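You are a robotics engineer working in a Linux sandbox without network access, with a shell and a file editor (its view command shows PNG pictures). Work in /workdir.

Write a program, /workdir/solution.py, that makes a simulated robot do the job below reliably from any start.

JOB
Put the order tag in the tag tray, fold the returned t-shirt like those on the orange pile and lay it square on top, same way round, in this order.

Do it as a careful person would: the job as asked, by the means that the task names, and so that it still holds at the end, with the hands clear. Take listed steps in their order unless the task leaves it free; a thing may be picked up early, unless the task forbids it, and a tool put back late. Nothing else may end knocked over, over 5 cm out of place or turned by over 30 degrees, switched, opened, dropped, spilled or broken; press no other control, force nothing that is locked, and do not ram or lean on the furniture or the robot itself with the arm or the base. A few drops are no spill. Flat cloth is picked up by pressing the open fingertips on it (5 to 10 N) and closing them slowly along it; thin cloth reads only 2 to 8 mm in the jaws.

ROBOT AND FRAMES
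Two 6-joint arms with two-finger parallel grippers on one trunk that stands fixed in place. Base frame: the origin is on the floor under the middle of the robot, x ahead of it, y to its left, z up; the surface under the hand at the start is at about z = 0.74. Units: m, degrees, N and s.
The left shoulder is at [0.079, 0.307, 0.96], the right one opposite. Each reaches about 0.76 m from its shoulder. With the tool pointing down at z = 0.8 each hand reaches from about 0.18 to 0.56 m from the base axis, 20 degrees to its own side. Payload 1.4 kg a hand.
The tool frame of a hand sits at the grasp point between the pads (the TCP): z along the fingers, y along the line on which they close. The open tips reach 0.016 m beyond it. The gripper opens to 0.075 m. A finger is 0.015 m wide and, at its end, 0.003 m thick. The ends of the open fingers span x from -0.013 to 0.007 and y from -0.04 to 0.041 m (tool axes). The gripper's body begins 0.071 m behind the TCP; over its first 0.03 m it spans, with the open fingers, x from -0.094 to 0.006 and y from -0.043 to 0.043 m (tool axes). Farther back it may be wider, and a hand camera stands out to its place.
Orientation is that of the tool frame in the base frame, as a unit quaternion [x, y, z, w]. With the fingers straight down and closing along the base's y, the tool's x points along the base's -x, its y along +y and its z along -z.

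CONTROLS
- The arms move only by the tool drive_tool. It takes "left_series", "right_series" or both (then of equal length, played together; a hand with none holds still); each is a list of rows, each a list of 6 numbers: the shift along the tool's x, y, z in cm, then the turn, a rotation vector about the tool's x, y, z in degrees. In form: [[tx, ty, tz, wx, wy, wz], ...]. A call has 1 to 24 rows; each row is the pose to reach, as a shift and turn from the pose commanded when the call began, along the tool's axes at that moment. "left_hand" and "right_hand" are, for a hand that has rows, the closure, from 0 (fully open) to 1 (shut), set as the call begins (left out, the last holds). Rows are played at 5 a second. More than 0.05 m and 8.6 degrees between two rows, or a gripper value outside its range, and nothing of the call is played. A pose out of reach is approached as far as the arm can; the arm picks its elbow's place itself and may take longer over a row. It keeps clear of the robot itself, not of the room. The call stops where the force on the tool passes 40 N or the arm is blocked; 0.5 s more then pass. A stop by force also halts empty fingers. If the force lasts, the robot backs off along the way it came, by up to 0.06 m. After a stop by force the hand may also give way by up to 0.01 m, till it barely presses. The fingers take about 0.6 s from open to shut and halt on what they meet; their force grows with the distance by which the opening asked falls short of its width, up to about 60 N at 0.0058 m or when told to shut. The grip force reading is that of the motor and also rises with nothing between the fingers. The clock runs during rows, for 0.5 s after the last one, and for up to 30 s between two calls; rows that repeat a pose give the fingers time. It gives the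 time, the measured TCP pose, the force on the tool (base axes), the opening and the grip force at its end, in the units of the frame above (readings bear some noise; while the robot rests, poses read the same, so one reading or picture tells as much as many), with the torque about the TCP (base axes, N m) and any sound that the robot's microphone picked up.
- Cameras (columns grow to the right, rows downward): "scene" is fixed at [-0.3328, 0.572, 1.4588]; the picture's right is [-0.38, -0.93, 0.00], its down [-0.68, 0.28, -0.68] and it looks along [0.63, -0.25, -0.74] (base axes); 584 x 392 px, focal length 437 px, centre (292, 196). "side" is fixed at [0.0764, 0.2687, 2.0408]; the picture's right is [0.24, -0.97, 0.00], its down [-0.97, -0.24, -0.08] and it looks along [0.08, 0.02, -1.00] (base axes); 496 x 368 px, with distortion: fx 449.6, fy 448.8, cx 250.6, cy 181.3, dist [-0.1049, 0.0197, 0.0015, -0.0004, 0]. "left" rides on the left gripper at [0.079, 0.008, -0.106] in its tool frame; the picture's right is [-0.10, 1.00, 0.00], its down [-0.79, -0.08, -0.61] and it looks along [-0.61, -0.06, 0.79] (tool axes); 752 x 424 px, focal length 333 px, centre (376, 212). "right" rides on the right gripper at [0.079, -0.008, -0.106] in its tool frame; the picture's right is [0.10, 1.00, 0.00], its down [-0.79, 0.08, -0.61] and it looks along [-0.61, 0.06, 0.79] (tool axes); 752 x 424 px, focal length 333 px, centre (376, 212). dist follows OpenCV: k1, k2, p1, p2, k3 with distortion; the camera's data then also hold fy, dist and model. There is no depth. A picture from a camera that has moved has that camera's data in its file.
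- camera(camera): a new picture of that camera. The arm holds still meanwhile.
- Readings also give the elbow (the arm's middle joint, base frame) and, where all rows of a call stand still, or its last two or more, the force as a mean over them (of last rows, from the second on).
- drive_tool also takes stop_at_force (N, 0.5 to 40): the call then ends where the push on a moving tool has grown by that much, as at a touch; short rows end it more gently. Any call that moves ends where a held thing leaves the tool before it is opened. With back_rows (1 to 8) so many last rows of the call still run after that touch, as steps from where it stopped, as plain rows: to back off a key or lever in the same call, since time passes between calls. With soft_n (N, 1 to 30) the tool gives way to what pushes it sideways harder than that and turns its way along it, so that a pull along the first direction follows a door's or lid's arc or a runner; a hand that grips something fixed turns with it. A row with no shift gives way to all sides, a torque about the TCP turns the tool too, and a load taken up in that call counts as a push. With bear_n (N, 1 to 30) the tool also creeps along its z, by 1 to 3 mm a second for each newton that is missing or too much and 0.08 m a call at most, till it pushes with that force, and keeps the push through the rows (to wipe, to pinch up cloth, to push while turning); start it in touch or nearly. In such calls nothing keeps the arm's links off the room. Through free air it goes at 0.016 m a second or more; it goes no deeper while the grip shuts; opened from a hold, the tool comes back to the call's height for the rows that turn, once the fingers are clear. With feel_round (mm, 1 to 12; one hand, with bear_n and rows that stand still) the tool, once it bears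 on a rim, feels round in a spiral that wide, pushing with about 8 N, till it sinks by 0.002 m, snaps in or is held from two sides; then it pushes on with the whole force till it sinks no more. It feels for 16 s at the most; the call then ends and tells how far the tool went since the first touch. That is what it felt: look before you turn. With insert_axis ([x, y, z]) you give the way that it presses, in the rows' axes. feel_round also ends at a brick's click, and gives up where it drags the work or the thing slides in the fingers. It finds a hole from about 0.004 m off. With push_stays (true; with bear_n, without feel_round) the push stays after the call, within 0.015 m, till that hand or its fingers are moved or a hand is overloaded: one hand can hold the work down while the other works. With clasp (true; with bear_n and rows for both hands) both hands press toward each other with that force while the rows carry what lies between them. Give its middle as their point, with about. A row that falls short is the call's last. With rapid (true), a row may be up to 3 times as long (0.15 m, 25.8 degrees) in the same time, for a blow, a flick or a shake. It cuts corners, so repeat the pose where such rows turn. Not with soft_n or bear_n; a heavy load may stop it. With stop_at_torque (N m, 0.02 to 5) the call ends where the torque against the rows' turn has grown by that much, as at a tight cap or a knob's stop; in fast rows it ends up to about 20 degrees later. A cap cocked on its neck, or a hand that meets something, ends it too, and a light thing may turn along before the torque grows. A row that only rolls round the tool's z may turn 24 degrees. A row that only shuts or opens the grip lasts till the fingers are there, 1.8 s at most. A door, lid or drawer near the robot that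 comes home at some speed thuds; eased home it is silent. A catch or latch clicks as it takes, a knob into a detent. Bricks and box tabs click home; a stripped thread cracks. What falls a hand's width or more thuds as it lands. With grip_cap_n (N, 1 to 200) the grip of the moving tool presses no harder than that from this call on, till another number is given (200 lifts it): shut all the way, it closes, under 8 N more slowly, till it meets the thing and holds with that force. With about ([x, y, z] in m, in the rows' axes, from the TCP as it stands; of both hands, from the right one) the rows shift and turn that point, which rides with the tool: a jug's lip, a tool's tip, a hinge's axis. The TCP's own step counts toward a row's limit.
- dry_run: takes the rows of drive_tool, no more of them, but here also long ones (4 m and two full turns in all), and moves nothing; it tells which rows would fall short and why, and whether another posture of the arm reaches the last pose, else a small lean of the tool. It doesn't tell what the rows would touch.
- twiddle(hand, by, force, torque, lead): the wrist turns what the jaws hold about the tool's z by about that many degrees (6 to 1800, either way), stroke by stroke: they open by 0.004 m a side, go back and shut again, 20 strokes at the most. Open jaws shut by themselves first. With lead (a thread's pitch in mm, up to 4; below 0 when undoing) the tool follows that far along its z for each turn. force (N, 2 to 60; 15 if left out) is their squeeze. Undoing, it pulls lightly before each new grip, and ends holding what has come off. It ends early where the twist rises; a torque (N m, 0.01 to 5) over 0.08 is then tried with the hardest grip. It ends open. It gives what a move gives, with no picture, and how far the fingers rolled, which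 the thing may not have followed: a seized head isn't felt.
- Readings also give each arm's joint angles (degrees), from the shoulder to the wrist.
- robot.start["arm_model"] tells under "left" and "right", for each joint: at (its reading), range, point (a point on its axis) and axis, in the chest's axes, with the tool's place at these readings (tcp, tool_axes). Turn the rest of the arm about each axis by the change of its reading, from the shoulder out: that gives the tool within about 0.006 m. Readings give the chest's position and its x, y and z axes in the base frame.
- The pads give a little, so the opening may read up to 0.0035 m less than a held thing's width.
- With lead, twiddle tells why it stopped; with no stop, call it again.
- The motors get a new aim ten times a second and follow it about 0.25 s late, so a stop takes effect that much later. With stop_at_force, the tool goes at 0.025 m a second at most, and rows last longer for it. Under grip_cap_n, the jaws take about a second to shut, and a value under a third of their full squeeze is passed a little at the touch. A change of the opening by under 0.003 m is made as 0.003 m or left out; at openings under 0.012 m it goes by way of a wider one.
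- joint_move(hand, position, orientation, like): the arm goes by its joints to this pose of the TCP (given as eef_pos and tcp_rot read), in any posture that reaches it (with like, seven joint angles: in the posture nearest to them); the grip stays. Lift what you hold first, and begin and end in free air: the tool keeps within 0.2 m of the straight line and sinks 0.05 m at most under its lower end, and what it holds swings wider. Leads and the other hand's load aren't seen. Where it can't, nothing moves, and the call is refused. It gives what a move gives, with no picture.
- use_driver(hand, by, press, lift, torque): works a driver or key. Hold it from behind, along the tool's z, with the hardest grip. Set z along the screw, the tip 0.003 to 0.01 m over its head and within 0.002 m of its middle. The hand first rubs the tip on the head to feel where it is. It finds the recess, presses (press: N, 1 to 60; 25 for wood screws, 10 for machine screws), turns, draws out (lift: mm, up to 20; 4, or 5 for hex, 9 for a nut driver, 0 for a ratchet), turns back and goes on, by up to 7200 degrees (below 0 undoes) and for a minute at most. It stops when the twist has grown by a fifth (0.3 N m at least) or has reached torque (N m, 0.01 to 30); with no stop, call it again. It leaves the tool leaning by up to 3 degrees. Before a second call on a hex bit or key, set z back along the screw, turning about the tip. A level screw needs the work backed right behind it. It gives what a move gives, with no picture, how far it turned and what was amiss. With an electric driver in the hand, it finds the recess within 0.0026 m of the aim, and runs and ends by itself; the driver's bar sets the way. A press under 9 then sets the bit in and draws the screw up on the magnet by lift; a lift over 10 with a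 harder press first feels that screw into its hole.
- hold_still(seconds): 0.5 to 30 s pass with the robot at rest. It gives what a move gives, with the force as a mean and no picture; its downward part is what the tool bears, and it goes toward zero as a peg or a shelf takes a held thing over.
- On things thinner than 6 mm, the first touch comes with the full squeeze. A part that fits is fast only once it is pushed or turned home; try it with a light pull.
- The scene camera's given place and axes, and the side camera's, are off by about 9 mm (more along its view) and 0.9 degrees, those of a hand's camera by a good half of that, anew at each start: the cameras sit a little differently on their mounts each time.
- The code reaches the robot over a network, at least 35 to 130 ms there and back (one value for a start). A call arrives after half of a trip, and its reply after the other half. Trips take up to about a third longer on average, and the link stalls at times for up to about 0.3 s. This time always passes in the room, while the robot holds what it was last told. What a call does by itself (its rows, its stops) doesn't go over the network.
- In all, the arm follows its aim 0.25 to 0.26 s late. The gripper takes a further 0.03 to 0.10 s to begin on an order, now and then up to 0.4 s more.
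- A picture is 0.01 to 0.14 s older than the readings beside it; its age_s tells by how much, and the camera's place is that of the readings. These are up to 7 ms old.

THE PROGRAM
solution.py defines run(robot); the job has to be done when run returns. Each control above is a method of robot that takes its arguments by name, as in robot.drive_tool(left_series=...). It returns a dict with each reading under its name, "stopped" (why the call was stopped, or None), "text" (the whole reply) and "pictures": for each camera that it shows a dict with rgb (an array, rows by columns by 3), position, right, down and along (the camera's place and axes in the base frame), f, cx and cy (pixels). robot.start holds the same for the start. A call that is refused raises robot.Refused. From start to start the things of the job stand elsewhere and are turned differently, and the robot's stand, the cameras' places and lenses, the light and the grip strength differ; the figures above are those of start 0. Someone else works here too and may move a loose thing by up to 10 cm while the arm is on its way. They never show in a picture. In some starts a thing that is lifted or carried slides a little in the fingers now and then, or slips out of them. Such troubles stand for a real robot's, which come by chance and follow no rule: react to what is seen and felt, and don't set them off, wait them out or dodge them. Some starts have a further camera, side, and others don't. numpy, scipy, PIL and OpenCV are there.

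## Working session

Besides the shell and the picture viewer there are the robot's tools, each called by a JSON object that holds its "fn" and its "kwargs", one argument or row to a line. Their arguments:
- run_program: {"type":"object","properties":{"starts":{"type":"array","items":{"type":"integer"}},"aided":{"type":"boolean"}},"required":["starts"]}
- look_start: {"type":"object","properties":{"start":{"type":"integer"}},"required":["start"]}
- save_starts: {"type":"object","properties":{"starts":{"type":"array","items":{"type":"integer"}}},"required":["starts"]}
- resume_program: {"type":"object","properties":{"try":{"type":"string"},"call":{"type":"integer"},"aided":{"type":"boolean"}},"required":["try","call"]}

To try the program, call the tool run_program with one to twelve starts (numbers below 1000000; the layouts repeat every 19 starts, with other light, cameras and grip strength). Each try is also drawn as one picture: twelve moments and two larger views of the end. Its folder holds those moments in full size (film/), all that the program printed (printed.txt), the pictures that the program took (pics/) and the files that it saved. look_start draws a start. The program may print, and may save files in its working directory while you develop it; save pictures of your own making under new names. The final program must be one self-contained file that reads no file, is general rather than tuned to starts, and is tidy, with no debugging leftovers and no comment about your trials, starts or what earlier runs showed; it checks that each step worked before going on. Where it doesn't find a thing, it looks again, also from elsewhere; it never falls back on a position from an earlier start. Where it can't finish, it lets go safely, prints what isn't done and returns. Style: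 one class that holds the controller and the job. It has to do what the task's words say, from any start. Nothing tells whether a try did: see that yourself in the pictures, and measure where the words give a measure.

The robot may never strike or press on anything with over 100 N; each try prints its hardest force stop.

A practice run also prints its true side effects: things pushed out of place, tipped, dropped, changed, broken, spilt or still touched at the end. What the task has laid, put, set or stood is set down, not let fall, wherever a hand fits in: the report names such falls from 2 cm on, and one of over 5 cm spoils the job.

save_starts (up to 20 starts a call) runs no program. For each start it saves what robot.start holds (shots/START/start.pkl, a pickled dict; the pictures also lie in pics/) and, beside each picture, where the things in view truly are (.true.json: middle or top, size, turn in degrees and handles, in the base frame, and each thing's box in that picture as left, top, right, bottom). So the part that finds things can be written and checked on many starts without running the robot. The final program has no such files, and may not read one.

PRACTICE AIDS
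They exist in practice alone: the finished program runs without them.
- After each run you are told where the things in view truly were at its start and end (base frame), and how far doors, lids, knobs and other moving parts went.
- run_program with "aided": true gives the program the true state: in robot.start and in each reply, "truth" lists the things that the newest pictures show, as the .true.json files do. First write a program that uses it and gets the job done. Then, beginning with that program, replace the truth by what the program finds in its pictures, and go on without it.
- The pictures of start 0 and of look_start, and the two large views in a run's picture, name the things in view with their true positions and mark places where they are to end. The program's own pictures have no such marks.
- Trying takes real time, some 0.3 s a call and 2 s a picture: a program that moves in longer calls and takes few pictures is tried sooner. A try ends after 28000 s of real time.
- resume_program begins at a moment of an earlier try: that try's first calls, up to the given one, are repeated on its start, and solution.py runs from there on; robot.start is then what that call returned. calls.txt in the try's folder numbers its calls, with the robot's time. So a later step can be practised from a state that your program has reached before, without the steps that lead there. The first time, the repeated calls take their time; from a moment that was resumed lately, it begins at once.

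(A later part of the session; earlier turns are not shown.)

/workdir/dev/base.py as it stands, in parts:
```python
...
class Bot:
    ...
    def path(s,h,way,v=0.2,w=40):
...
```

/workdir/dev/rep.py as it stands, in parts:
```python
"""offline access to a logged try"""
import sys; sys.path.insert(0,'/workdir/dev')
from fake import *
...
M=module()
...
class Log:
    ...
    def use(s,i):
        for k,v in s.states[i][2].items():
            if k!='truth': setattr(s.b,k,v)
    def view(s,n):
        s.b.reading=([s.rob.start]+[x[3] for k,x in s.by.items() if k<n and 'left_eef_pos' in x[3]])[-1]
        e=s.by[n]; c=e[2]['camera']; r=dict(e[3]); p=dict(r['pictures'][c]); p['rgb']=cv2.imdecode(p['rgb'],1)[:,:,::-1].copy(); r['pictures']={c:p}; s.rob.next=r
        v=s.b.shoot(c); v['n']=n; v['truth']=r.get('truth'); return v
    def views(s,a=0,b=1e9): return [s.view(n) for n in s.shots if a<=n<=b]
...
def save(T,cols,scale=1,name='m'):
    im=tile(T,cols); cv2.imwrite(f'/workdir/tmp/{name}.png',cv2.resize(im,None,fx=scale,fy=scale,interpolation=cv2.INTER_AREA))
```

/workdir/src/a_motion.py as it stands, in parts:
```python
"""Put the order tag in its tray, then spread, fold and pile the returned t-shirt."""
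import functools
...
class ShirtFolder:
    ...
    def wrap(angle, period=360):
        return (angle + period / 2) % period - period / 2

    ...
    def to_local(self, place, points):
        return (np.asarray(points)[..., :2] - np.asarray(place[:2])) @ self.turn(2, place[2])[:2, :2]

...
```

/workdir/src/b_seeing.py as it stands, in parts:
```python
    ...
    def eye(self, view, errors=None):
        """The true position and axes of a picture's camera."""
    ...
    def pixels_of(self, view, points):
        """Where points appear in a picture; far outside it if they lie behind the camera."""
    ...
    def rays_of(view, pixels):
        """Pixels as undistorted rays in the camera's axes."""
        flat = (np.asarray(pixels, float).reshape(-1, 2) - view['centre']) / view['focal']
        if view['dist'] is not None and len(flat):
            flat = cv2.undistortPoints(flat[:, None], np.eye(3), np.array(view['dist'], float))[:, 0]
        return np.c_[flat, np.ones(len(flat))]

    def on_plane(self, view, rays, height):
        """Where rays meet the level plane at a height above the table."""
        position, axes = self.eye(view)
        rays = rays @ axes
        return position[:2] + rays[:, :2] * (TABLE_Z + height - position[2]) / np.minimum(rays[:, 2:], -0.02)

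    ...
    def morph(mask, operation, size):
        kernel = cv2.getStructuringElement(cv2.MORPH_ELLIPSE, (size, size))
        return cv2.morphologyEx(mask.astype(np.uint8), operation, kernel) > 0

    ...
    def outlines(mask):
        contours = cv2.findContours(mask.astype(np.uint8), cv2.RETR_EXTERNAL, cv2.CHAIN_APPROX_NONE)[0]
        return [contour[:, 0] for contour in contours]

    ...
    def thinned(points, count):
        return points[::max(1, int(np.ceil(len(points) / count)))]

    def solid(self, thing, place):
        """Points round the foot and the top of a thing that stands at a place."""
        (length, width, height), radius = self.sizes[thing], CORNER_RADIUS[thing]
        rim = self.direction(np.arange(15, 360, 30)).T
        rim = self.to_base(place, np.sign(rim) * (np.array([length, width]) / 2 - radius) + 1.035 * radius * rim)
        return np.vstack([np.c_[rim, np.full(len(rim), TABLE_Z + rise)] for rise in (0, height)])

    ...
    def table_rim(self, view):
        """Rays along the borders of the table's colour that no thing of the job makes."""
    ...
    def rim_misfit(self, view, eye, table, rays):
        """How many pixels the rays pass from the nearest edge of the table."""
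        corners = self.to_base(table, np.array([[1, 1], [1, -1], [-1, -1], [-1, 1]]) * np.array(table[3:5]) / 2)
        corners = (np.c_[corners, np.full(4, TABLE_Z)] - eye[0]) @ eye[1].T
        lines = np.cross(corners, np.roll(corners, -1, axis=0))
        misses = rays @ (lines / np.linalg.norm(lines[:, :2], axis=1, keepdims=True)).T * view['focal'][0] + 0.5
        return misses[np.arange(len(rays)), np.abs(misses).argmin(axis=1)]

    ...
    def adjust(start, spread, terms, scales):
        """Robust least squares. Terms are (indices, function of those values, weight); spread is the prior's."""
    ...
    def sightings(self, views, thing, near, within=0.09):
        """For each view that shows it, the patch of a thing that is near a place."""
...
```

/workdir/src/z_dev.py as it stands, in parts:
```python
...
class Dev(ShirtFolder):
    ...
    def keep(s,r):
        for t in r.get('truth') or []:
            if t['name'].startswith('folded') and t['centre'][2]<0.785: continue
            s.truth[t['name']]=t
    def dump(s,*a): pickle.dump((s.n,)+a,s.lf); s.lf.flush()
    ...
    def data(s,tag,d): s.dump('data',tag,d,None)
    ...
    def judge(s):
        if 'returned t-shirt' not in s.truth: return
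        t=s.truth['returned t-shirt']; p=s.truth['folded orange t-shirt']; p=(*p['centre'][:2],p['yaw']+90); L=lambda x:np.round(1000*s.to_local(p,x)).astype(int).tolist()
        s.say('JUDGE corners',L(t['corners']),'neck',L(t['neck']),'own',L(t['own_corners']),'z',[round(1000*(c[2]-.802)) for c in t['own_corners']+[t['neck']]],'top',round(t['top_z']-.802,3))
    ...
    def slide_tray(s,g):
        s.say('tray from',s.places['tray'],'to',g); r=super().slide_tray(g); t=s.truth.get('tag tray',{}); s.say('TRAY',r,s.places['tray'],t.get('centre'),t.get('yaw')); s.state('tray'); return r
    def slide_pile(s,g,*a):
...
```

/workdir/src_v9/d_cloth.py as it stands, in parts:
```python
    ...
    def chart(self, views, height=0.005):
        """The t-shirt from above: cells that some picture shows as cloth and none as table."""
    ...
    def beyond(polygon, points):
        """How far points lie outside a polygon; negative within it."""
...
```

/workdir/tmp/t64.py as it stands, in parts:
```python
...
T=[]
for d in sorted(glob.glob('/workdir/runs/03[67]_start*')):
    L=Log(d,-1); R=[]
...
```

View /workdir/tmp/m.png

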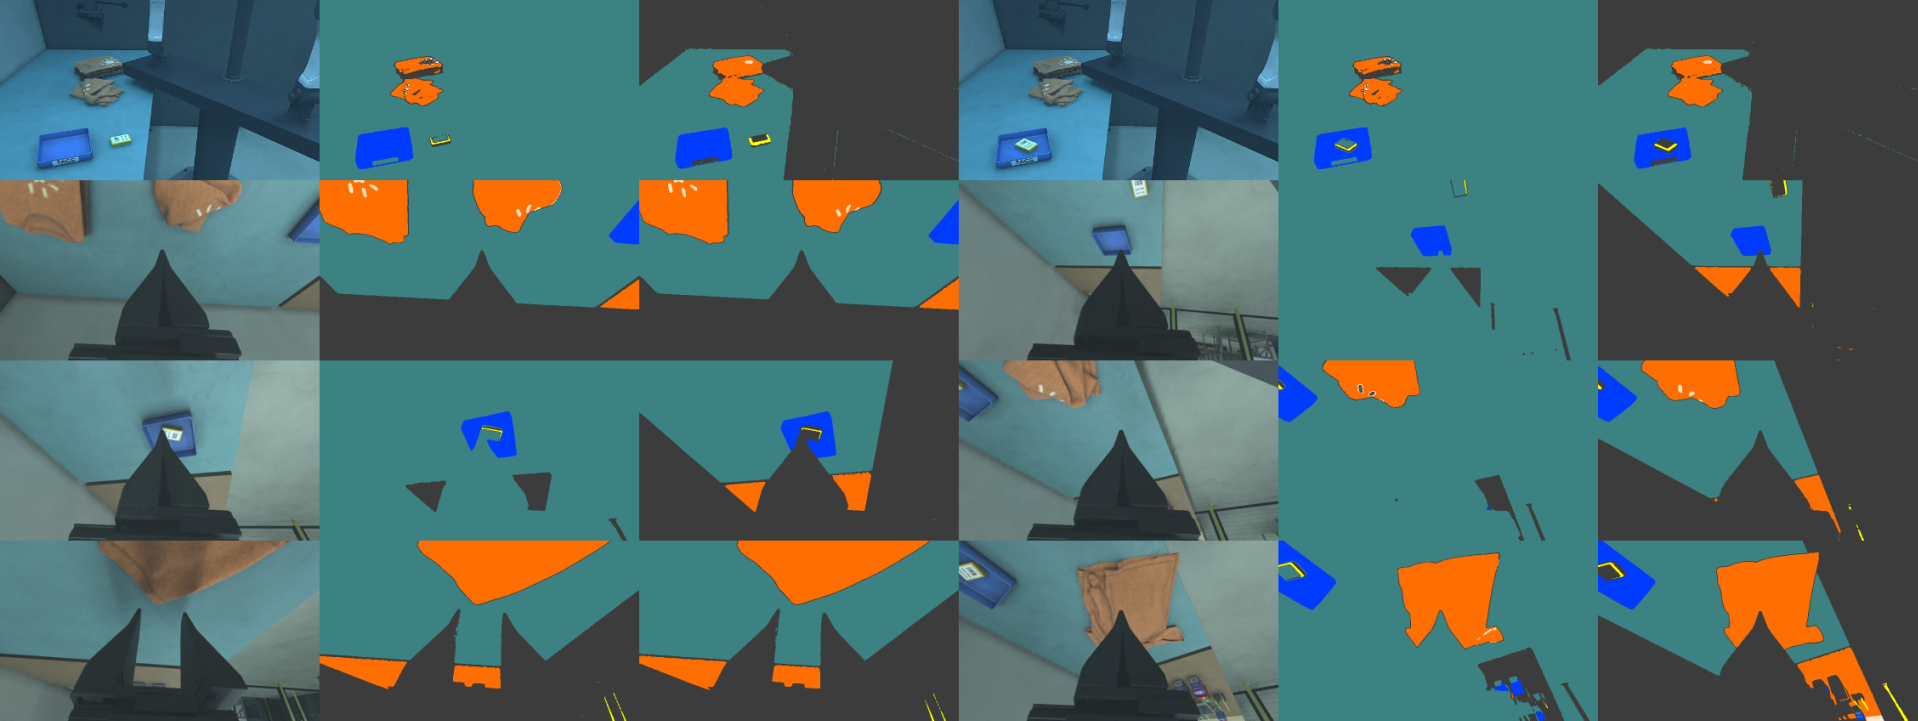

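```bash
cd /workdir; cat > tmp/t66.py <<'E'
import sys; sys.path.insert(0,'/workdir/dev')
from rep import *
def edge(b,view,h=.005):
    table = b.morph(b.morph(view['labels'] == 1, cv2.MORPH_OPEN, 3), cv2.MORPH_DILATE, 11)
    e = np.vstack(b.outlines(b.morph(view['labels'] == 3, cv2.MORPH_OPEN, 5)) + [np.zeros((0, 2), int)])
    return b.on_plane(view, b.rays_of(view, e[table[e[:, 1], e[:, 0]]]), h)
for d in sorted(glob.glob('/workdir/runs/03[67]_start*')):
    L=Log(d,-1); b=L.b; L.use(1); D=[x for n,t,x in L.data if t=='shirt' and cv2.contourArea(x['outline'].astype('f4'))>.105][:4]
    R={}
    for x in D:
        V=[L.view(n) for n in x['views']]; ref=b.chart([v for v in V if v['camera']=='right'])
        out=x['outline'][::3]; mid=out.mean(0)
        for i,v in enumerate(V):
            p=edge(b,v); p=b.thinned(p[np.abs(b.beyond(out,p))<.04],120)
            if len(p)<20: continue
            f=b.adjust(np.r_[mid,0],np.array([.02,.02,3]),[(np.arange(3),lambda q:1000*b.beyond(out-mid,b.to_local(q,p)),.1)],np.geomspace(25,5,6))
            R.setdefault((v['camera'],i),[]).append(np.r_[1000*(f[:2]-mid),f[2]])
    print(d[-11:],' '.join(f'{k[0][:2]}{np.median(v,0).round().astype(int).tolist()}' for k,v in R.items()))
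E
cd dev; OMP_NUM_THREADS=1 python ../tmp/t66.py; grep pinch ../runs/037_start61/trace.txt | cut -c1-140 | tail -24
```

```text
036_start38 
036_start39 le[3, 1, 0] le[-1, -4, 0] ri[-3, 2, 0] ri[-2, 4, 0] sc[-5, 0, 0] si[-2, 3, -1]
036_start41 le[4, -1, 0] le[-2, -2, 0] ri[3, 1, 0] ri[-1, 3, 0] sc[-3, 2, 0] si[-6, 1, 0]
036_start42 le[11, -7, 0] le[0, -3, 0] ri[-1, -1, 0] ri[-2, 0, 0] sc[-1, 4, 0] si[-2, -1, 0]
036_start44 le[2, -1, 0] le[0, -3, 0] ri[-1, 1, 0] ri[0, 1, 0] sc[-2, -1, 0] si[1, 3, 0]
036_start45 
036_start46 le[0, -1, 0] le[-1, -2, 1] ri[1, 1, 0] ri[-1, 1, 0] sc[-2, 0, 1] si[0, -1, 0]
036_start48 le[0, -2, 0] le[0, -2, 0] ri[0, 1, 0] ri[0, 3, 0] sc[0, 1, 0] si[-3, 3, 0]
036_start49 le[1, -1, 0] le[-1, -1, 0] ri[1, 1, 0] ri[-1, 0, -1] sc[-2, 3, 0] si[-1, 0, 0]
036_start51 le[3, -1, 0] le[1, -1, 1] ri[2, 0, 0] ri[0, 4, 0] sc[-2, -1, 0] si[-4, 1, 0]
036_start53 le[-2, 2, 0] le[-2, 1, 0] ri[2, 0, 0] ri[0, 1, 0] sc[1, 0, 0] si[-3, -1, 0]
036_start56 le[3, 0, 0] le[0, -2, 0] ri[2, 0, 0] ri[0, 2, 0] sc[8, -2, 0] si[-7, 2, 0]
037_start57 
037_start58 
037_start59 le[1, -1, 0] le[0, -2, 0] ri[3, -1, 0] ri[0, 1, 0] sc[0, -2, 0] si[-3, 4, 0]
037_start60 le[4, -1, 0] le[-1, -2, 0] ri[3, -1, 0] ri[-1, 1, 0] sc[-3, 3, 0] si[-3, 3, 0]
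037_start61 le[14, -12, 0] le[0, -2, 0] ri[-1, -1, 0] ri[-1, 0, 0] sc[1, 11, 1] si[-4, 2, 0]
037_start62 le[0, -2, 0] le[-1, -2, 0] ri[0, 2, 0] ri[-1, 2, -1] sc[1, -1, 0] si[-2, 0, -1]
037_start63 
037_start64 le[-3, -2, 0] le[-6, -4, -1] ri[4, 1, 0] ri[0, 3, 0] sc[0, 1, 0] si[-4, -1, 0]
037_start66 le[3, -1, 0] le[0, -2, 0] ri[1, 0, 0] ri[-1, 3, 0] sc[-2, -3, 0] si[-2, -1, 0]
037_start68 le[2, -1, 0] le[-1, -2, 0] ri[1, 2, 0] ri[-1, 1, 0] sc[-2, 0, 0] si[-2, 2, 0]
037_start70 le[3, -1, 0] le[1, -2, 0] ri[2, 1, 0] ri[0, 3, 0] sc[-3, -2, 0] si[-3, 1, 0]
037_start75 le[2, -2, 0] le[1, -3, 0] ri[2, -1, 0] ri[1, -1, 0] sc[3, -2, 0] si[-5, 3, 0]
[187] t=244/958 pinch right [ 0.339 -0.308] shift [-1.  1.] miss [-1. -0. -1.] tilt 4 w 0.004
[219] t=290/1201 pinch left [ 0.457 -0.089] shift [ 3. -8.] miss [-3. -0. -0.] tilt 20 w 0.003
[219] t=290/1201 pinch right [ 0.257 -0.295] shift [1. 2.] miss [2. 2. 1.] tilt 12 w 0.004
[252] t=343/1450 pinch left [0.342 0.026] shift [-2. -0.] miss [ 1. -5. -2.] tilt 4 w 0.003
[252] t=343/1450 pinch right [ 0.317 -0.282] shift [-1.  2.] miss [ 0.  1. -1.] tilt 4 w 0.004
[284] t=391/1674 pinch left [0.616 0.079] shift [2. 4.] miss [-5.  2.  0.] tilt 36 w 0.002
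[284] t=391/1674 pinch right [0.397 0.052] shift [6. 2.] miss [ 2.  2. -1.] tilt 12 w 0.003
[325] t=453/2018 pinch left [0.66  0.125] shift [-8.  4.] miss [-5. -5.  1.] tilt 36 w 0.003
[325] t=453/2018 pinch right [ 0.653 -0.125] shift [-5. -2.] miss [17.  5. -5.] tilt 36 w 0.004
[356] t=501/2239 pinch left [0.424 0.176] shift [-3.  3.] miss [-0. -2. -1.] tilt 4 w 0.003
[356] t=501/2239 pinch right [ 0.334 -0.139] shift [-1. -0.] miss [-0.  3.  0.] tilt 4 w 0.004
[389] t=554/2547 pinch left [0.555 0.061] shift [-2.  1.] miss [-0. -4. -1.] tilt 20 w 0.003
[389] t=554/2547 pinch right [ 0.578 -0.213] shift [-7. -4.] miss [ 1.  3. -6.] tilt 12 w 0.004
[423] t=610/2793 pinch left [ 0.338 -0.165] shift [  3. -23.] miss [2. 0. 3.] tilt 36 w 0.002
[423] t=610/2793 pinch right [ 0.639 -0.131] shift [-11. -11.] miss [ 7.  6. -5.] tilt 36 w 0.002
[447] t=641/2892 pinch right [ 0.377 -0.107] shift [0. 0.] miss [-2.  1. -0.] tilt 4 w 0.004
[472] t=673/2978 pinch right [ 0.382 -0.107] shift [0. 1.] miss [-3.  1.  0.] tilt 12 w 0.004
[497] t=704/3053 pinch right [ 0.385 -0.103] shift [-0.  0.] miss [-1.  1. -1.] tilt 4 w 0.004
[522] t=736/3132 pinch right [ 0.387 -0.102] shift [0. 0.] miss [-3.  1.  0.] tilt 12 w 0.004
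[547] t=767/3221 pinch right [ 0.389 -0.102] shift [-1.  1.] miss [-2.  1.  0.] tilt 12 w 0.004
[596] t=829/3366 pinch left [0.336 0.165] shift [-3.  1.] miss [ 0. -1. -0.] tilt 4 w 0.003
[596] t=829/3366 pinch right [ 0.308 -0.109] shift [-2.  3.] miss [ 1.  3. -1.] tilt 4 w 0.004
[629] t=880/3559 pinch left [0.588 0.054] shift [-11.   1.] miss [ 1. -4. -0.] tilt 28 w 0.003
[629] t=880/3559 pinch right [ 0.641 -0.208] shift [-9. -7.] miss [10.  1. -5.] tilt 28 w 0.004
```

```bash
cd /workdir; cat > tmp/t67.py <<'E'
import sys; sys.path.insert(0,'/workdir/dev')
from rep import *
d=sys.argv[1]; L=Log('/workdir/runs/'+d,0); b=L.b; print(L.states[0][:2],b.places,b.table,{k:(t['centre'],t['yaw']) for k,t in L.truth.items() if k in('tag tray','order tag','folded orange t-shirt')})
for k,v in b.errors.items(): print(k,v[:3],1000*v[3:6],v[6:])
T=[]
for v in L.views(0,L.states[0][0]):
    im=v['rgb'][:,:,::-1].copy(); rays=b.table_rim(v)
    if len(rays):
        m=b.rim_misfit(v,b.eye(v),b.table,rays)
        for r,x in zip(rays,m): cv2.circle(im,tuple((r[:2]*v['focal']+v['centre']).astype(int).tolist()),3,(0,255,0) if abs(x)<2 else (0,255,255) if abs(x)<5 else (0,0,255),-1)
    for t,p in b.places.items():
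        px=b.pixels_of(v,b.solid(t,p))
        if np.abs(px).max()<2000: cv2.polylines(im,[cv2.convexHull(px.astype('i4'))],True,(255,255,255),2)
    cv2.putText(im,f"{v['n']} {v['camera']}",(5,30),0,1,(255,255,255),2); T.append(cv2.resize(im,(376,212),interpolation=cv2.INTER_AREA))
save(T,5)
E
cd dev; OMP_NUM_THREADS=1 python ../tmp/t67.py 037_start61
```

```text
(49, 'survey') {'tray': array([ 0.54 ,  0.217, 87.02 ]), 'tag': array([  0.402,   0.13 , -22.13 ]), 'pile': array([  0.519,  -0.505, -23.121])} [ 0.568 -0.185 -3.35   0.689  1.314] {'order tag': ([0.39, 0.147, 0.749], 71.0), 'folded orange t-shirt': ([0.552, -0.478, 0.792], -108.0), 'tag tray': ([0.52, 0.24, 0.757], -90.0)}
left [ 0.762 -0.237 -0.189] [-3.915  6.737  1.148] [-2.864  1.018 -1.476 -3.612 -1.053  0.767]
right [ 0.39  -1.338  0.072] [ 11.63   -0.265 -10.455] [-3.665  1.718 -1.131  2.611 -1.393 -1.149]
scene [-0.324  1.537 -2.029] [  1.772 -17.121  12.57 ] [0. 0. 0. 0. 0. 0.]
side [-0.821 -0.478 -3.316] [ 8.038 -8.354  4.27 ] [0. 0. 0. 0. 0. 0.]
```

View /workdir/tmp/m.png

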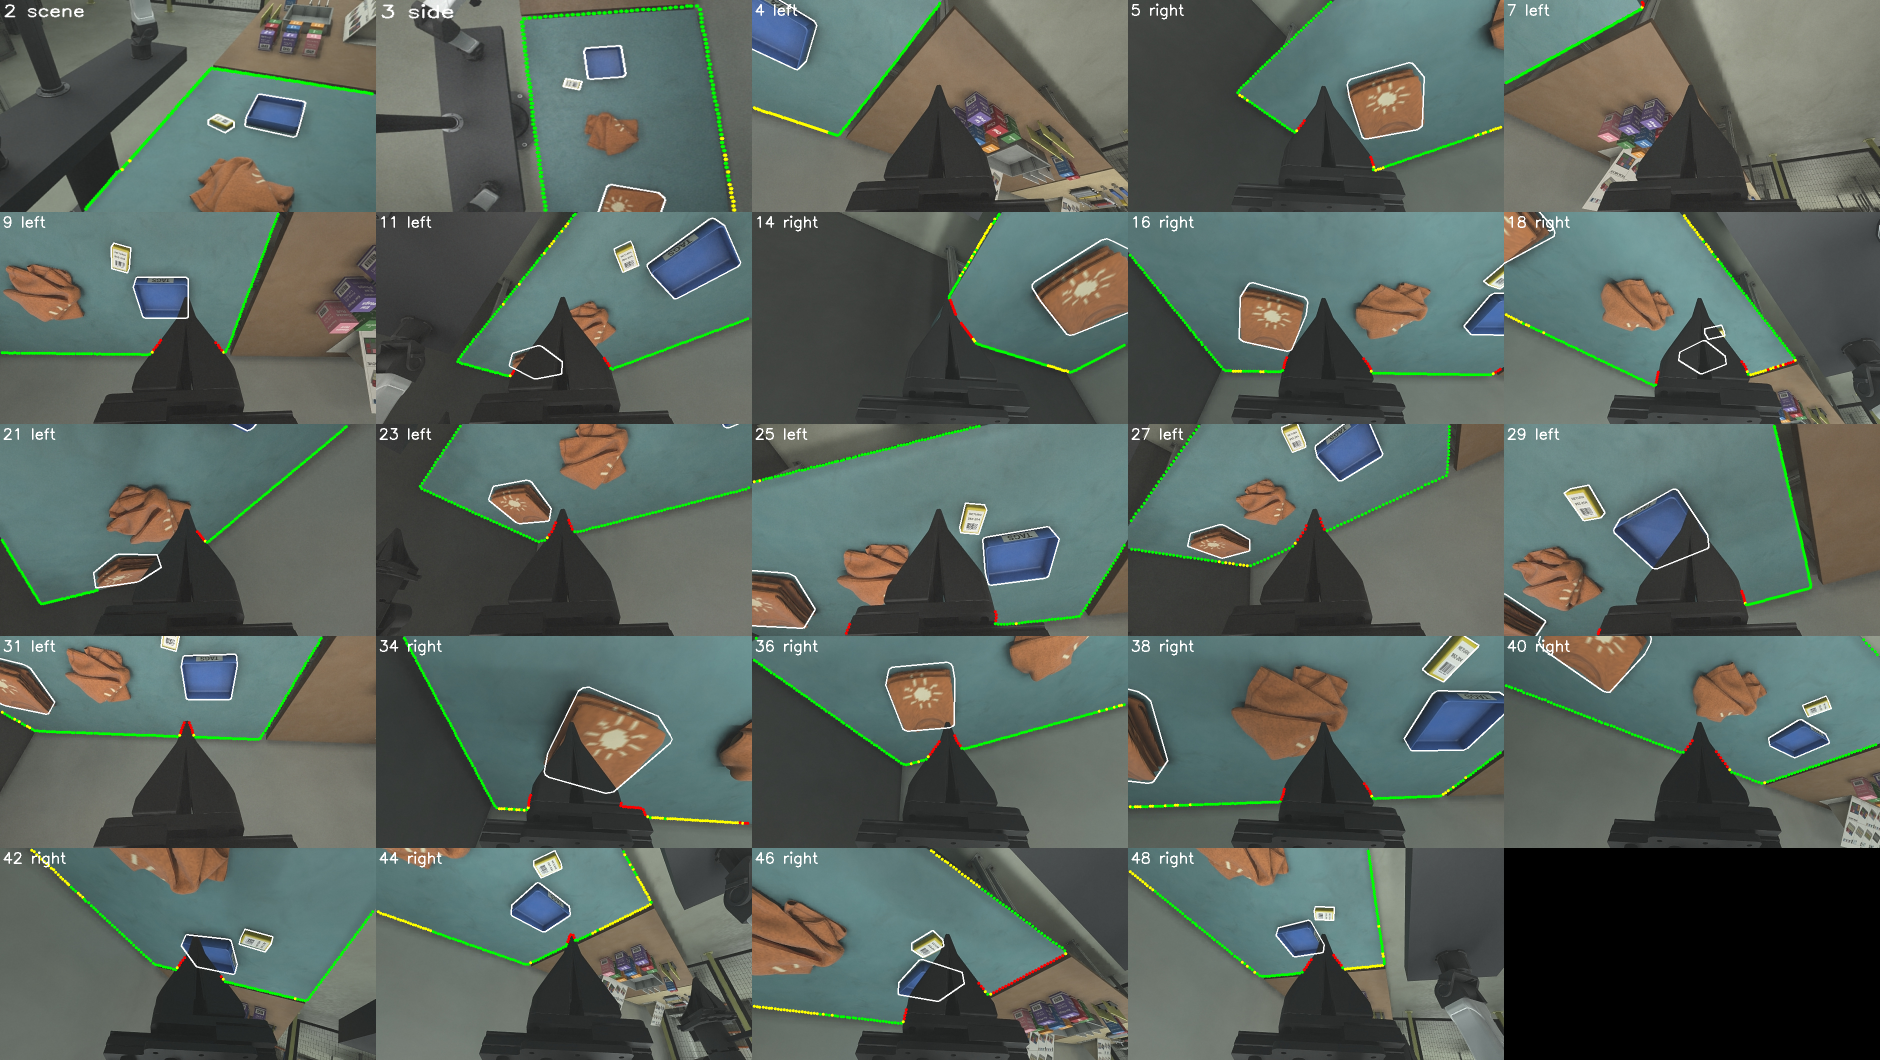

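```bash
cd /workdir; cat > tmp/t68.py <<'E'
import sys; sys.path.insert(0,'/workdir/dev')
from rep import *
for d in sorted(glob.glob('/workdir/runs/03[467]_start*')):
    L=Log(d)
    if not L.states or L.states[0][1]!='survey': continue
    L.use(0); b=L.b; e=b.errors
    print(d[-11:],'L%2d'%(int(d.split('start')[-1])%19),'yaw',round(b.wrap(b.table[2],45),1),np.round(b.table[3:5],3),[np.round(1000*(b.places[k][:2]-L.truth[t]['centre'][:2])).astype(int).tolist() for k,t in(('tray','tag tray'),('pile','folded orange t-shirt')) if k in b.places],
      *[f"{h[0]} {np.round(e[h][:3],1)} {np.round(e[h][3:6]*1000).astype(int)} {np.round(e[h][6:],1)}" for h in('left','right')])
E
cd dev; OMP_NUM_THREADS=1 python ../tmp/t68.py | sed 's/  */ /g; s/\[ /[/g'
```

```text
034_start21 L 2 yaw -1.6 [0.688 1.305] [[8, -8], [-21, -16]] l [0.1 -0.9 -0.2] [-2 6 1] [-1.3 1.7 -1.8 -0.1 0.3 0.7] r [0. -0.7 -0.2] [0 5 7] [-2.2 1.4 -0. 0.7 0.8 2.4]
034_start22 L 3 yaw -0.9 [0.693 1.313] [[0, -6], [-25, -8]] l [-0.3 -0.2 -0.1] [4 -1 -11] [-0.8 1.1 -1.1 0.8 0.7 1.6] r [0.1 -0.4 -0. ] [-2 -5 -8] [-0.9 1.2 -1.2 3. -0.5 2.3]
034_start23 L 4 yaw -3.3 [0.69 1.312] [[19, -23], [-35, -24]] l [0.8 -0.3 -0.1] [0 5 -9] [-2.8 0.6 -1.3 -3.4 -1. 0.2] r [-0. -0.7 0.1] [13 1 -4] [-3.5 1.3 -0.9 2.9 -1.4 -1.8]
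034_start24 L 5 yaw 0.1 [0.685 1.304] [[-7, 4], [-16, 8]] l [0.2 -0.6 0.2] [6 -3 -7] [-0.3 1. -0.7 2.4 2.1 -1.9] r [-0.1 -1.1 0.2] [-2 4 -9] [-0.5 1. -0.6 1.5 0.8 -5. ]
034_start27 L 8 yaw 0.8 [0.685 1.305] [[-5, 9], [-10, 11]] l [0.3 -0.4 0.1] [6 3 -1] [1.2 2.1 -2.1 2.5 -1. -2.2] r [0.2 -1.1 0.1] [5 6 -7] [1.3 1. 0. -1.8 -1.3 -3.6]
034_start28 L 9 yaw 0.1 [0.694 1.3 ] [[7, 3], [-5, -2]] l [-0.5 -0.7 0.1] [-3 -5 -2] [0.5 0.7 -0.1 -1.1 -0. 0.2] r [-0.4 -0.4 -0. ] [-6 0 -4] [-0. 0.6 0.3 -1.4 0.5 0.2]
034_start29 L10 yaw -1.4 [0.685 1.302] [[12, -9], [-16, -19]] l [-0.3 -0.3 0.1] [-3 -1 3] [-0.9 1.5 -1. -1.7 -0.6 -1.4] r [0.6 -0.8 -0.3] [9 5 -4] [-1.2 1.6 -0.4 0.6 -0.8 2.9]
034_start30 L11 yaw -1.8 [0.696 1.313] [[5, -12], [-31, -14]] l [-0.3 -0.4 0. ] [4 7 -7] [-1.2 0.8 -0.6 -1.2 -1.2 -2.2] r [-0.5 -0.5 -0. ] [4 1 -6] [-1. 0.6 -0.3 3.2 -2.9 -0.2]
034_start31 L12 yaw -0.3 [0.692 1.301] [[9, 5], [-8, 9]] l [0. -0.6 -0. ] [-1 3 -7] [-0.6 1.1 -0.7 -0.4 2.1 -0.8] r [0.1 -1.2 0.1] [1 1 -1] [-0.2 0.8 -0. -1.4 -0.1 -2. ]
034_start32 L13 yaw 0.9 [0.696 1.306] [[-1, 12], [-3, 8]] l [-0.2 0.2 -0. ] [-3 0 1] [2.1 1.1 -0.3 1.1 -0.9 0.1] r [-0.2 -0.8 0.2] [2 1 -8] [1.2 0.1 0.4 -1.8 -0.9 -3.8]
034_start34 L15 yaw 1.2 [0.693 1.317] [[-13, 10], [-6, 6]] l [0.6 0.2 -0.2] [0 -1 -4] [0.9 0.5 -0.3 4.8 1.2 3. ] r [0.1 -0.4 -0.1] [3 -2 -5] [1.5 0.9 -0.4 0.6 -1.1 2.4]
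034_start37 L18 yaw -1.4 [0.685 1.304] [[8, -8], [-24, -18]] l [0.3 -0.5 -0.2] [4 6 -9] [-1. 1.2 -0.8 -1.3 -0.8 0.7] r [0.2 -0.1 0.1] [-1 3 -6] [-1.6 1. -0.7 1.9 -0.2 -2.4]
036_start38 L 0 yaw 0.1 [0.696 1.312] [[-4, 10], [-11, -2]] l [-0.1 -0.1 0.1] [4 -1 0] [0.3 0.2 -0.7 1. 1.1 -1.6] r [0.3 -0.9 0.1] [10 1 -7] [0.6 0.5 -0.4 -1.2 -1.2 -2.7]
036_start39 L 1 yaw 2.5 [1.319 0.708] [[8, 25], [15, 1]] l [-0.7 0.6 0.1] [6 -4 -1] [3. 0.3 -0.9 2.6 -0.7 0.1] r [0. -0.7 -0.2] [0 4 0] [2.5 0.6 -1.9 -0.4 -0.6 1.9]
036_start41 L 3 yaw -0.7 [0.693 1.313] [[0, -5], [-19, -8]] l [-0.2 -0.2 -0.1] [1 1 -8] [-0.8 1.5 -1.2 0.5 1. 1.7] r [0.1 -0.3 -0.2] [7 1 -7] [-0.7 1.4 -1.2 3. -0.7 2.3]
036_start42 L 4 yaw -3.0 [0.688 1.315] [[19, -20], [-32, -25]] l [0.8 -0.2 -0.3] [-1 10 -4] [-2.6 0.7 -1. -3.8 -1. 0.7] r [-0.4 -0.3 -0. ] [6 6 -2] [-3.2 1.6 -0.9 2.7 -1.5 -1.9]
036_start44 L 6 yaw 0.1 [0.701 1.331] [[11, 5], [-4, 2]] l [-0.2 -0.1 0.1] [-2 -7 -2] [0.9 0.9 -3.1 0.6 -0.8 1. ] r [-0.4 -0.9 -0.2] [-3 4 0] [-0.4 1. -2. 0.1 1.6 1.4]
036_start45 L 7 yaw -1.4 [1.311 0.699] [[-5, 4], [-4, -19]] l [0.2 -0.3 0.1] [-10 0 4] [-1.8 0.7 -0.5 3. 0.9 -1.4] r [0. -0.9 0.1] [7 -6 -8] [-0.5 0.1 0.2 2.8 -1. 0.2]
036_start46 L 8 yaw 0.6 [0.683 1.302] [[-3, 8], [-10, 9]] l [-0.3 -0.2 0.1] [12 3 -4] [1. 1.9 -1.8 2.5 -0.8 -2.1] r [0.2 -0.1 0.2] [9 1 -9] [1.2 0.5 0.3 -1.6 -1.2 -3. ]
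036_start48 L10 yaw -1.6 [0.688 1.303] [[12, -10], [-17, -19]] l [0.1 -0.4 0.1] [-3 1 -2] [-1.5 1.2 -1. -1.6 -0.5 -1.4] r [0.4 -0.6 -0.4] [0 8 -3] [-1.8 1.9 -0.6 0.5 -0.7 2.9]
036_start49 L11 yaw -1.7 [0.694 1.309] [[5, -13], [-29, -14]] l [-0.5 -0.4 0.1] [0 3 -14] [-0.7 0.9 -0.9 -1. -1.4 -2. ] r [0.2 -0.5 0.1] [-3 -4 -3] [-0.9 0.6 0. 2.9 -2.9 0. ]
036_start51 L13 yaw 0.9 [0.694 1.303] [[-1, 11], [-2, 10]] l [0.1 -0.7 0. ] [1 -3 -5] [1.9 1.1 -0.9 1.7 -0.7 0.1] r [-0.2 -0.3 0.3] [5 -4 -2] [1. 0.1 0.4 -1.7 -0.7 -3.2]
036_start53 L15 yaw 0.6 [0.694 1.318] [[-11, 7], [-10, 1]] l [0.6 0.5 -0.3] [0 2 -2] [0.5 0.4 -0.7 5.1 1.4 3.4] r [0.4 -0.6 -0.1] [9 -4 -12] [0.9 1. -1. 1.1 -1.1 2.8]
036_start56 L18 yaw -1.5 [0.687 1.306] [[9, -8], [-22, -19]] l [0.4 -0.1 -0.1] [5 4 -18] [-1.2 1.1 -0.3 -2. -0.4 1. ] r [-0.4 -1. 0.2] [7 -2 -15] [-1.8 1. 0.1 1.1 0.1 -2.1]
037_start57 L 0 yaw -0.1 [1.316 0.7 ] [[-2, 12], [-10, -3]] l [0. -0.9 0.1] [1 1 -6] [-0. -0. -1.4 1.7 0.9 -2.4] r [0.3 -0.8 0.1] [7 1 -1] [0.4 0.6 -0.4 -1.3 -1.2 -2.3]
037_start58 L 1 yaw 2.0 [1.48 1.925] [[11, 14], [9, -4]] l [-0.4 -0.6 -0.1] [11 5 -2] [2. 0.5 0.1 1.1 -0.2 -0.3] r [-0.2 -0.9 -0.2] [5 3 -5] [1.5 0.9 -2.3 -0.2 -0.6 1.4]
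037_start59 L 2 yaw -1.1 [0.689 1.306] [[6, -5], [-17, -14]] l [0.7 -0.2 0. ] [6 -2 -5] [-1.1 1.2 -1.4 -0.1 0.5 0.2] r [-0.1 -0.5 -0.4] [0 7 -6] [-1.9 1.4 -0.5 1.1 0.9 2.9]
037_start60 L 3 yaw -0.9 [0.694 1.314] [[0, -5], [-23, -8]] l [-0.3 0.2 -0.1] [0 -2 -11] [-0.7 1.2 -0.9 0.6 0.8 1.7] r [0.4 -0.6 -0.2] [0 1 -4] [-0.8 0.9 -1.2 3.1 -0.7 2.3]
037_start61 L 4 yaw -3.3 [0.689 1.314] [[20, -23], [-33, -27]] l [0.8 -0.2 -0.2] [-4 7 1] [-2.9 1. -1.5 -3.6 -1.1 0.8] r [0.4 -1.3 0.1] [12 0 -10] [-3.7 1.7 -1.1 2.6 -1.4 -1.1]
037_start62 L 5 yaw 0.0 [0.683 1.303] [[-8, 3], [-19, 6]] l [0.1 -0.8 0.1] [-3 0 -6] [-0.4 1.5 -0.5 1.9 1.9 -2.5] r [-0.2 -1. 0.3] [5 1 -3] [-0.5 0.9 -0.3 1.4 0.8 -5.7]
037_start63 L 6 yaw 0.1 [0.706 1.341] [[13, 2], [-3, -1]] l [-0.3 -0.1 -0. ] [-6 -3 3] [0.8 0.9 -2.6 -0.2 -0.7 0.9] r [-0.1 -0.2 -0.1] [-4 -2 2] [-0.4 1. -2.1 -0.3 1.9 1.4]
037_start64 L 7 yaw -1.5 [1.306 0.697] [[-4, 2], [-7, -22]] l [-0.3 -0.4 0. ] [1 1 0] [-1.8 0.5 -0.3 2.9 0.9 -1. ] r [-0.2 -0.7 -0. ] [3 -1 4] [-0.5 0.9 -0.6 3.2 -0.9 0.3]
037_start66 L 9 yaw -0.1 [0.694 1.302] [[6, 3], [-7, -4]] l [-0.2 -0.9 -0. ] [0 1 -12] [0.3 0.7 -0. -1.3 0.1 -0.2] r [-0.4 -0. -0. ] [-3 1 2] [-0.1 0.8 0.2 -1.5 0.4 -0.2]
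037_start68 L11 yaw -1.7 [0.696 1.312] [[4, -12], [-20, -21]] l [-0.3 -0.3 0. ] [8 4 -15] [-1. 0.5 -0.5 -1.3 -1.2 -1.6] r [-0.5 -0.1 0. ] [3 0 -5] [-1. 0.8 -0.7 3.4 -2.9 0.2]
037_start70 L13 yaw 1.1 [0.695 1.302] [[-1, 11], [-1, 11]] l [-0.2 -0.6 0. ] [2 -1 -3] [2. 0.9 -0.5 1.5 -0.8 0.1] r [-0.2 -0.8 0.1] [4 3 1] [1.1 0.1 0.6 -1.9 -0.6 -2.8]
037_start75 L18 yaw -1.3 [0.685 1.305] [[9, -6], [-22, -17]] l [0.2 -0.3 -0.1] [-3 5 -1] [-0.8 1.3 -1.1 -1.1 -0.8 0.3] r [0. -0.6 0.1] [6 2 -1] [-1.5 1.1 -0.6 1.6 0. -2.5]
```

```bash
cd /workdir; cat > tmp/t69.py <<'E'
"""cache survey measurements and held-out cloth edges"""
import sys; sys.path.insert(0,'/workdir/dev')
from rep import *
def slim(v): return {k:x for k,x in v.items() if k not in('labels','red','rgb','truth')}
def rays(b,view):
    table = b.morph(b.morph(view['labels'] == 1, cv2.MORPH_OPEN, 3), cv2.MORPH_DILATE, 11)
    e = np.vstack(b.outlines(b.morph(view['labels'] == 3, cv2.MORPH_OPEN, 5)) + [np.zeros((0, 2), int)])
    return b.rays_of(view, e[table[e[:, 1], e[:, 0]]])
OUT={}
for d in sorted(glob.glob('/workdir/runs/03[467]_start*')):
    L=Log(d)
    if not L.states or L.states[0][1]!='survey' or d.endswith('58'): continue
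    L.use(0); b=L.b; V=L.views(0,L.states[0][0])
    S=dict(errors=b.errors,places=dict(b.places),table=b.table,truth=L.truth,rims=[(slim(v),b.table_rim(v)) for v in V],things=[(t,slim(v),bl) for t,p in b.places.items() for v,bl in b.sightings(V,t,p)],held=[])
    for i,(n,t,x) in enumerate(L.data):
        if t!='shirt' or cv2.contourArea(x['outline'].astype('f4'))<.115 or len(S['held'])>=4: continue
        nxt=[m for m,t2,y in L.data[i+1:] if t2=='pinch'][:1]
        close=[k for k in L.shots if nxt and n<k<nxt[0] and L.by[k][2]['camera'] in M.HANDS][:2]
        H=[]
        for k in x['views']+close:
            v=L.view(k); r=rays(b,v)
            if len(r)<30: continue
            p=b.on_plane(v,r,.005); keep=np.abs(b.beyond(x['outline'][::3],p))<.04
            if keep.sum()>30: H.append((slim(v),r[keep],k in close))
        S['held'].append((H,x['truth']))
    OUT[d[-11:]]=S; print(d,len(S['held']),flush=True)
pickle.dump(OUT,open('/workdir/tmp/surveys.pkl','wb'))
E
cd dev; time OMP_NUM_THREADS=1 python ../tmp/t69.py | wc -l
```

```text
35
real	1m12.806s
user	1m12.492s
sys	0m2.275s
```

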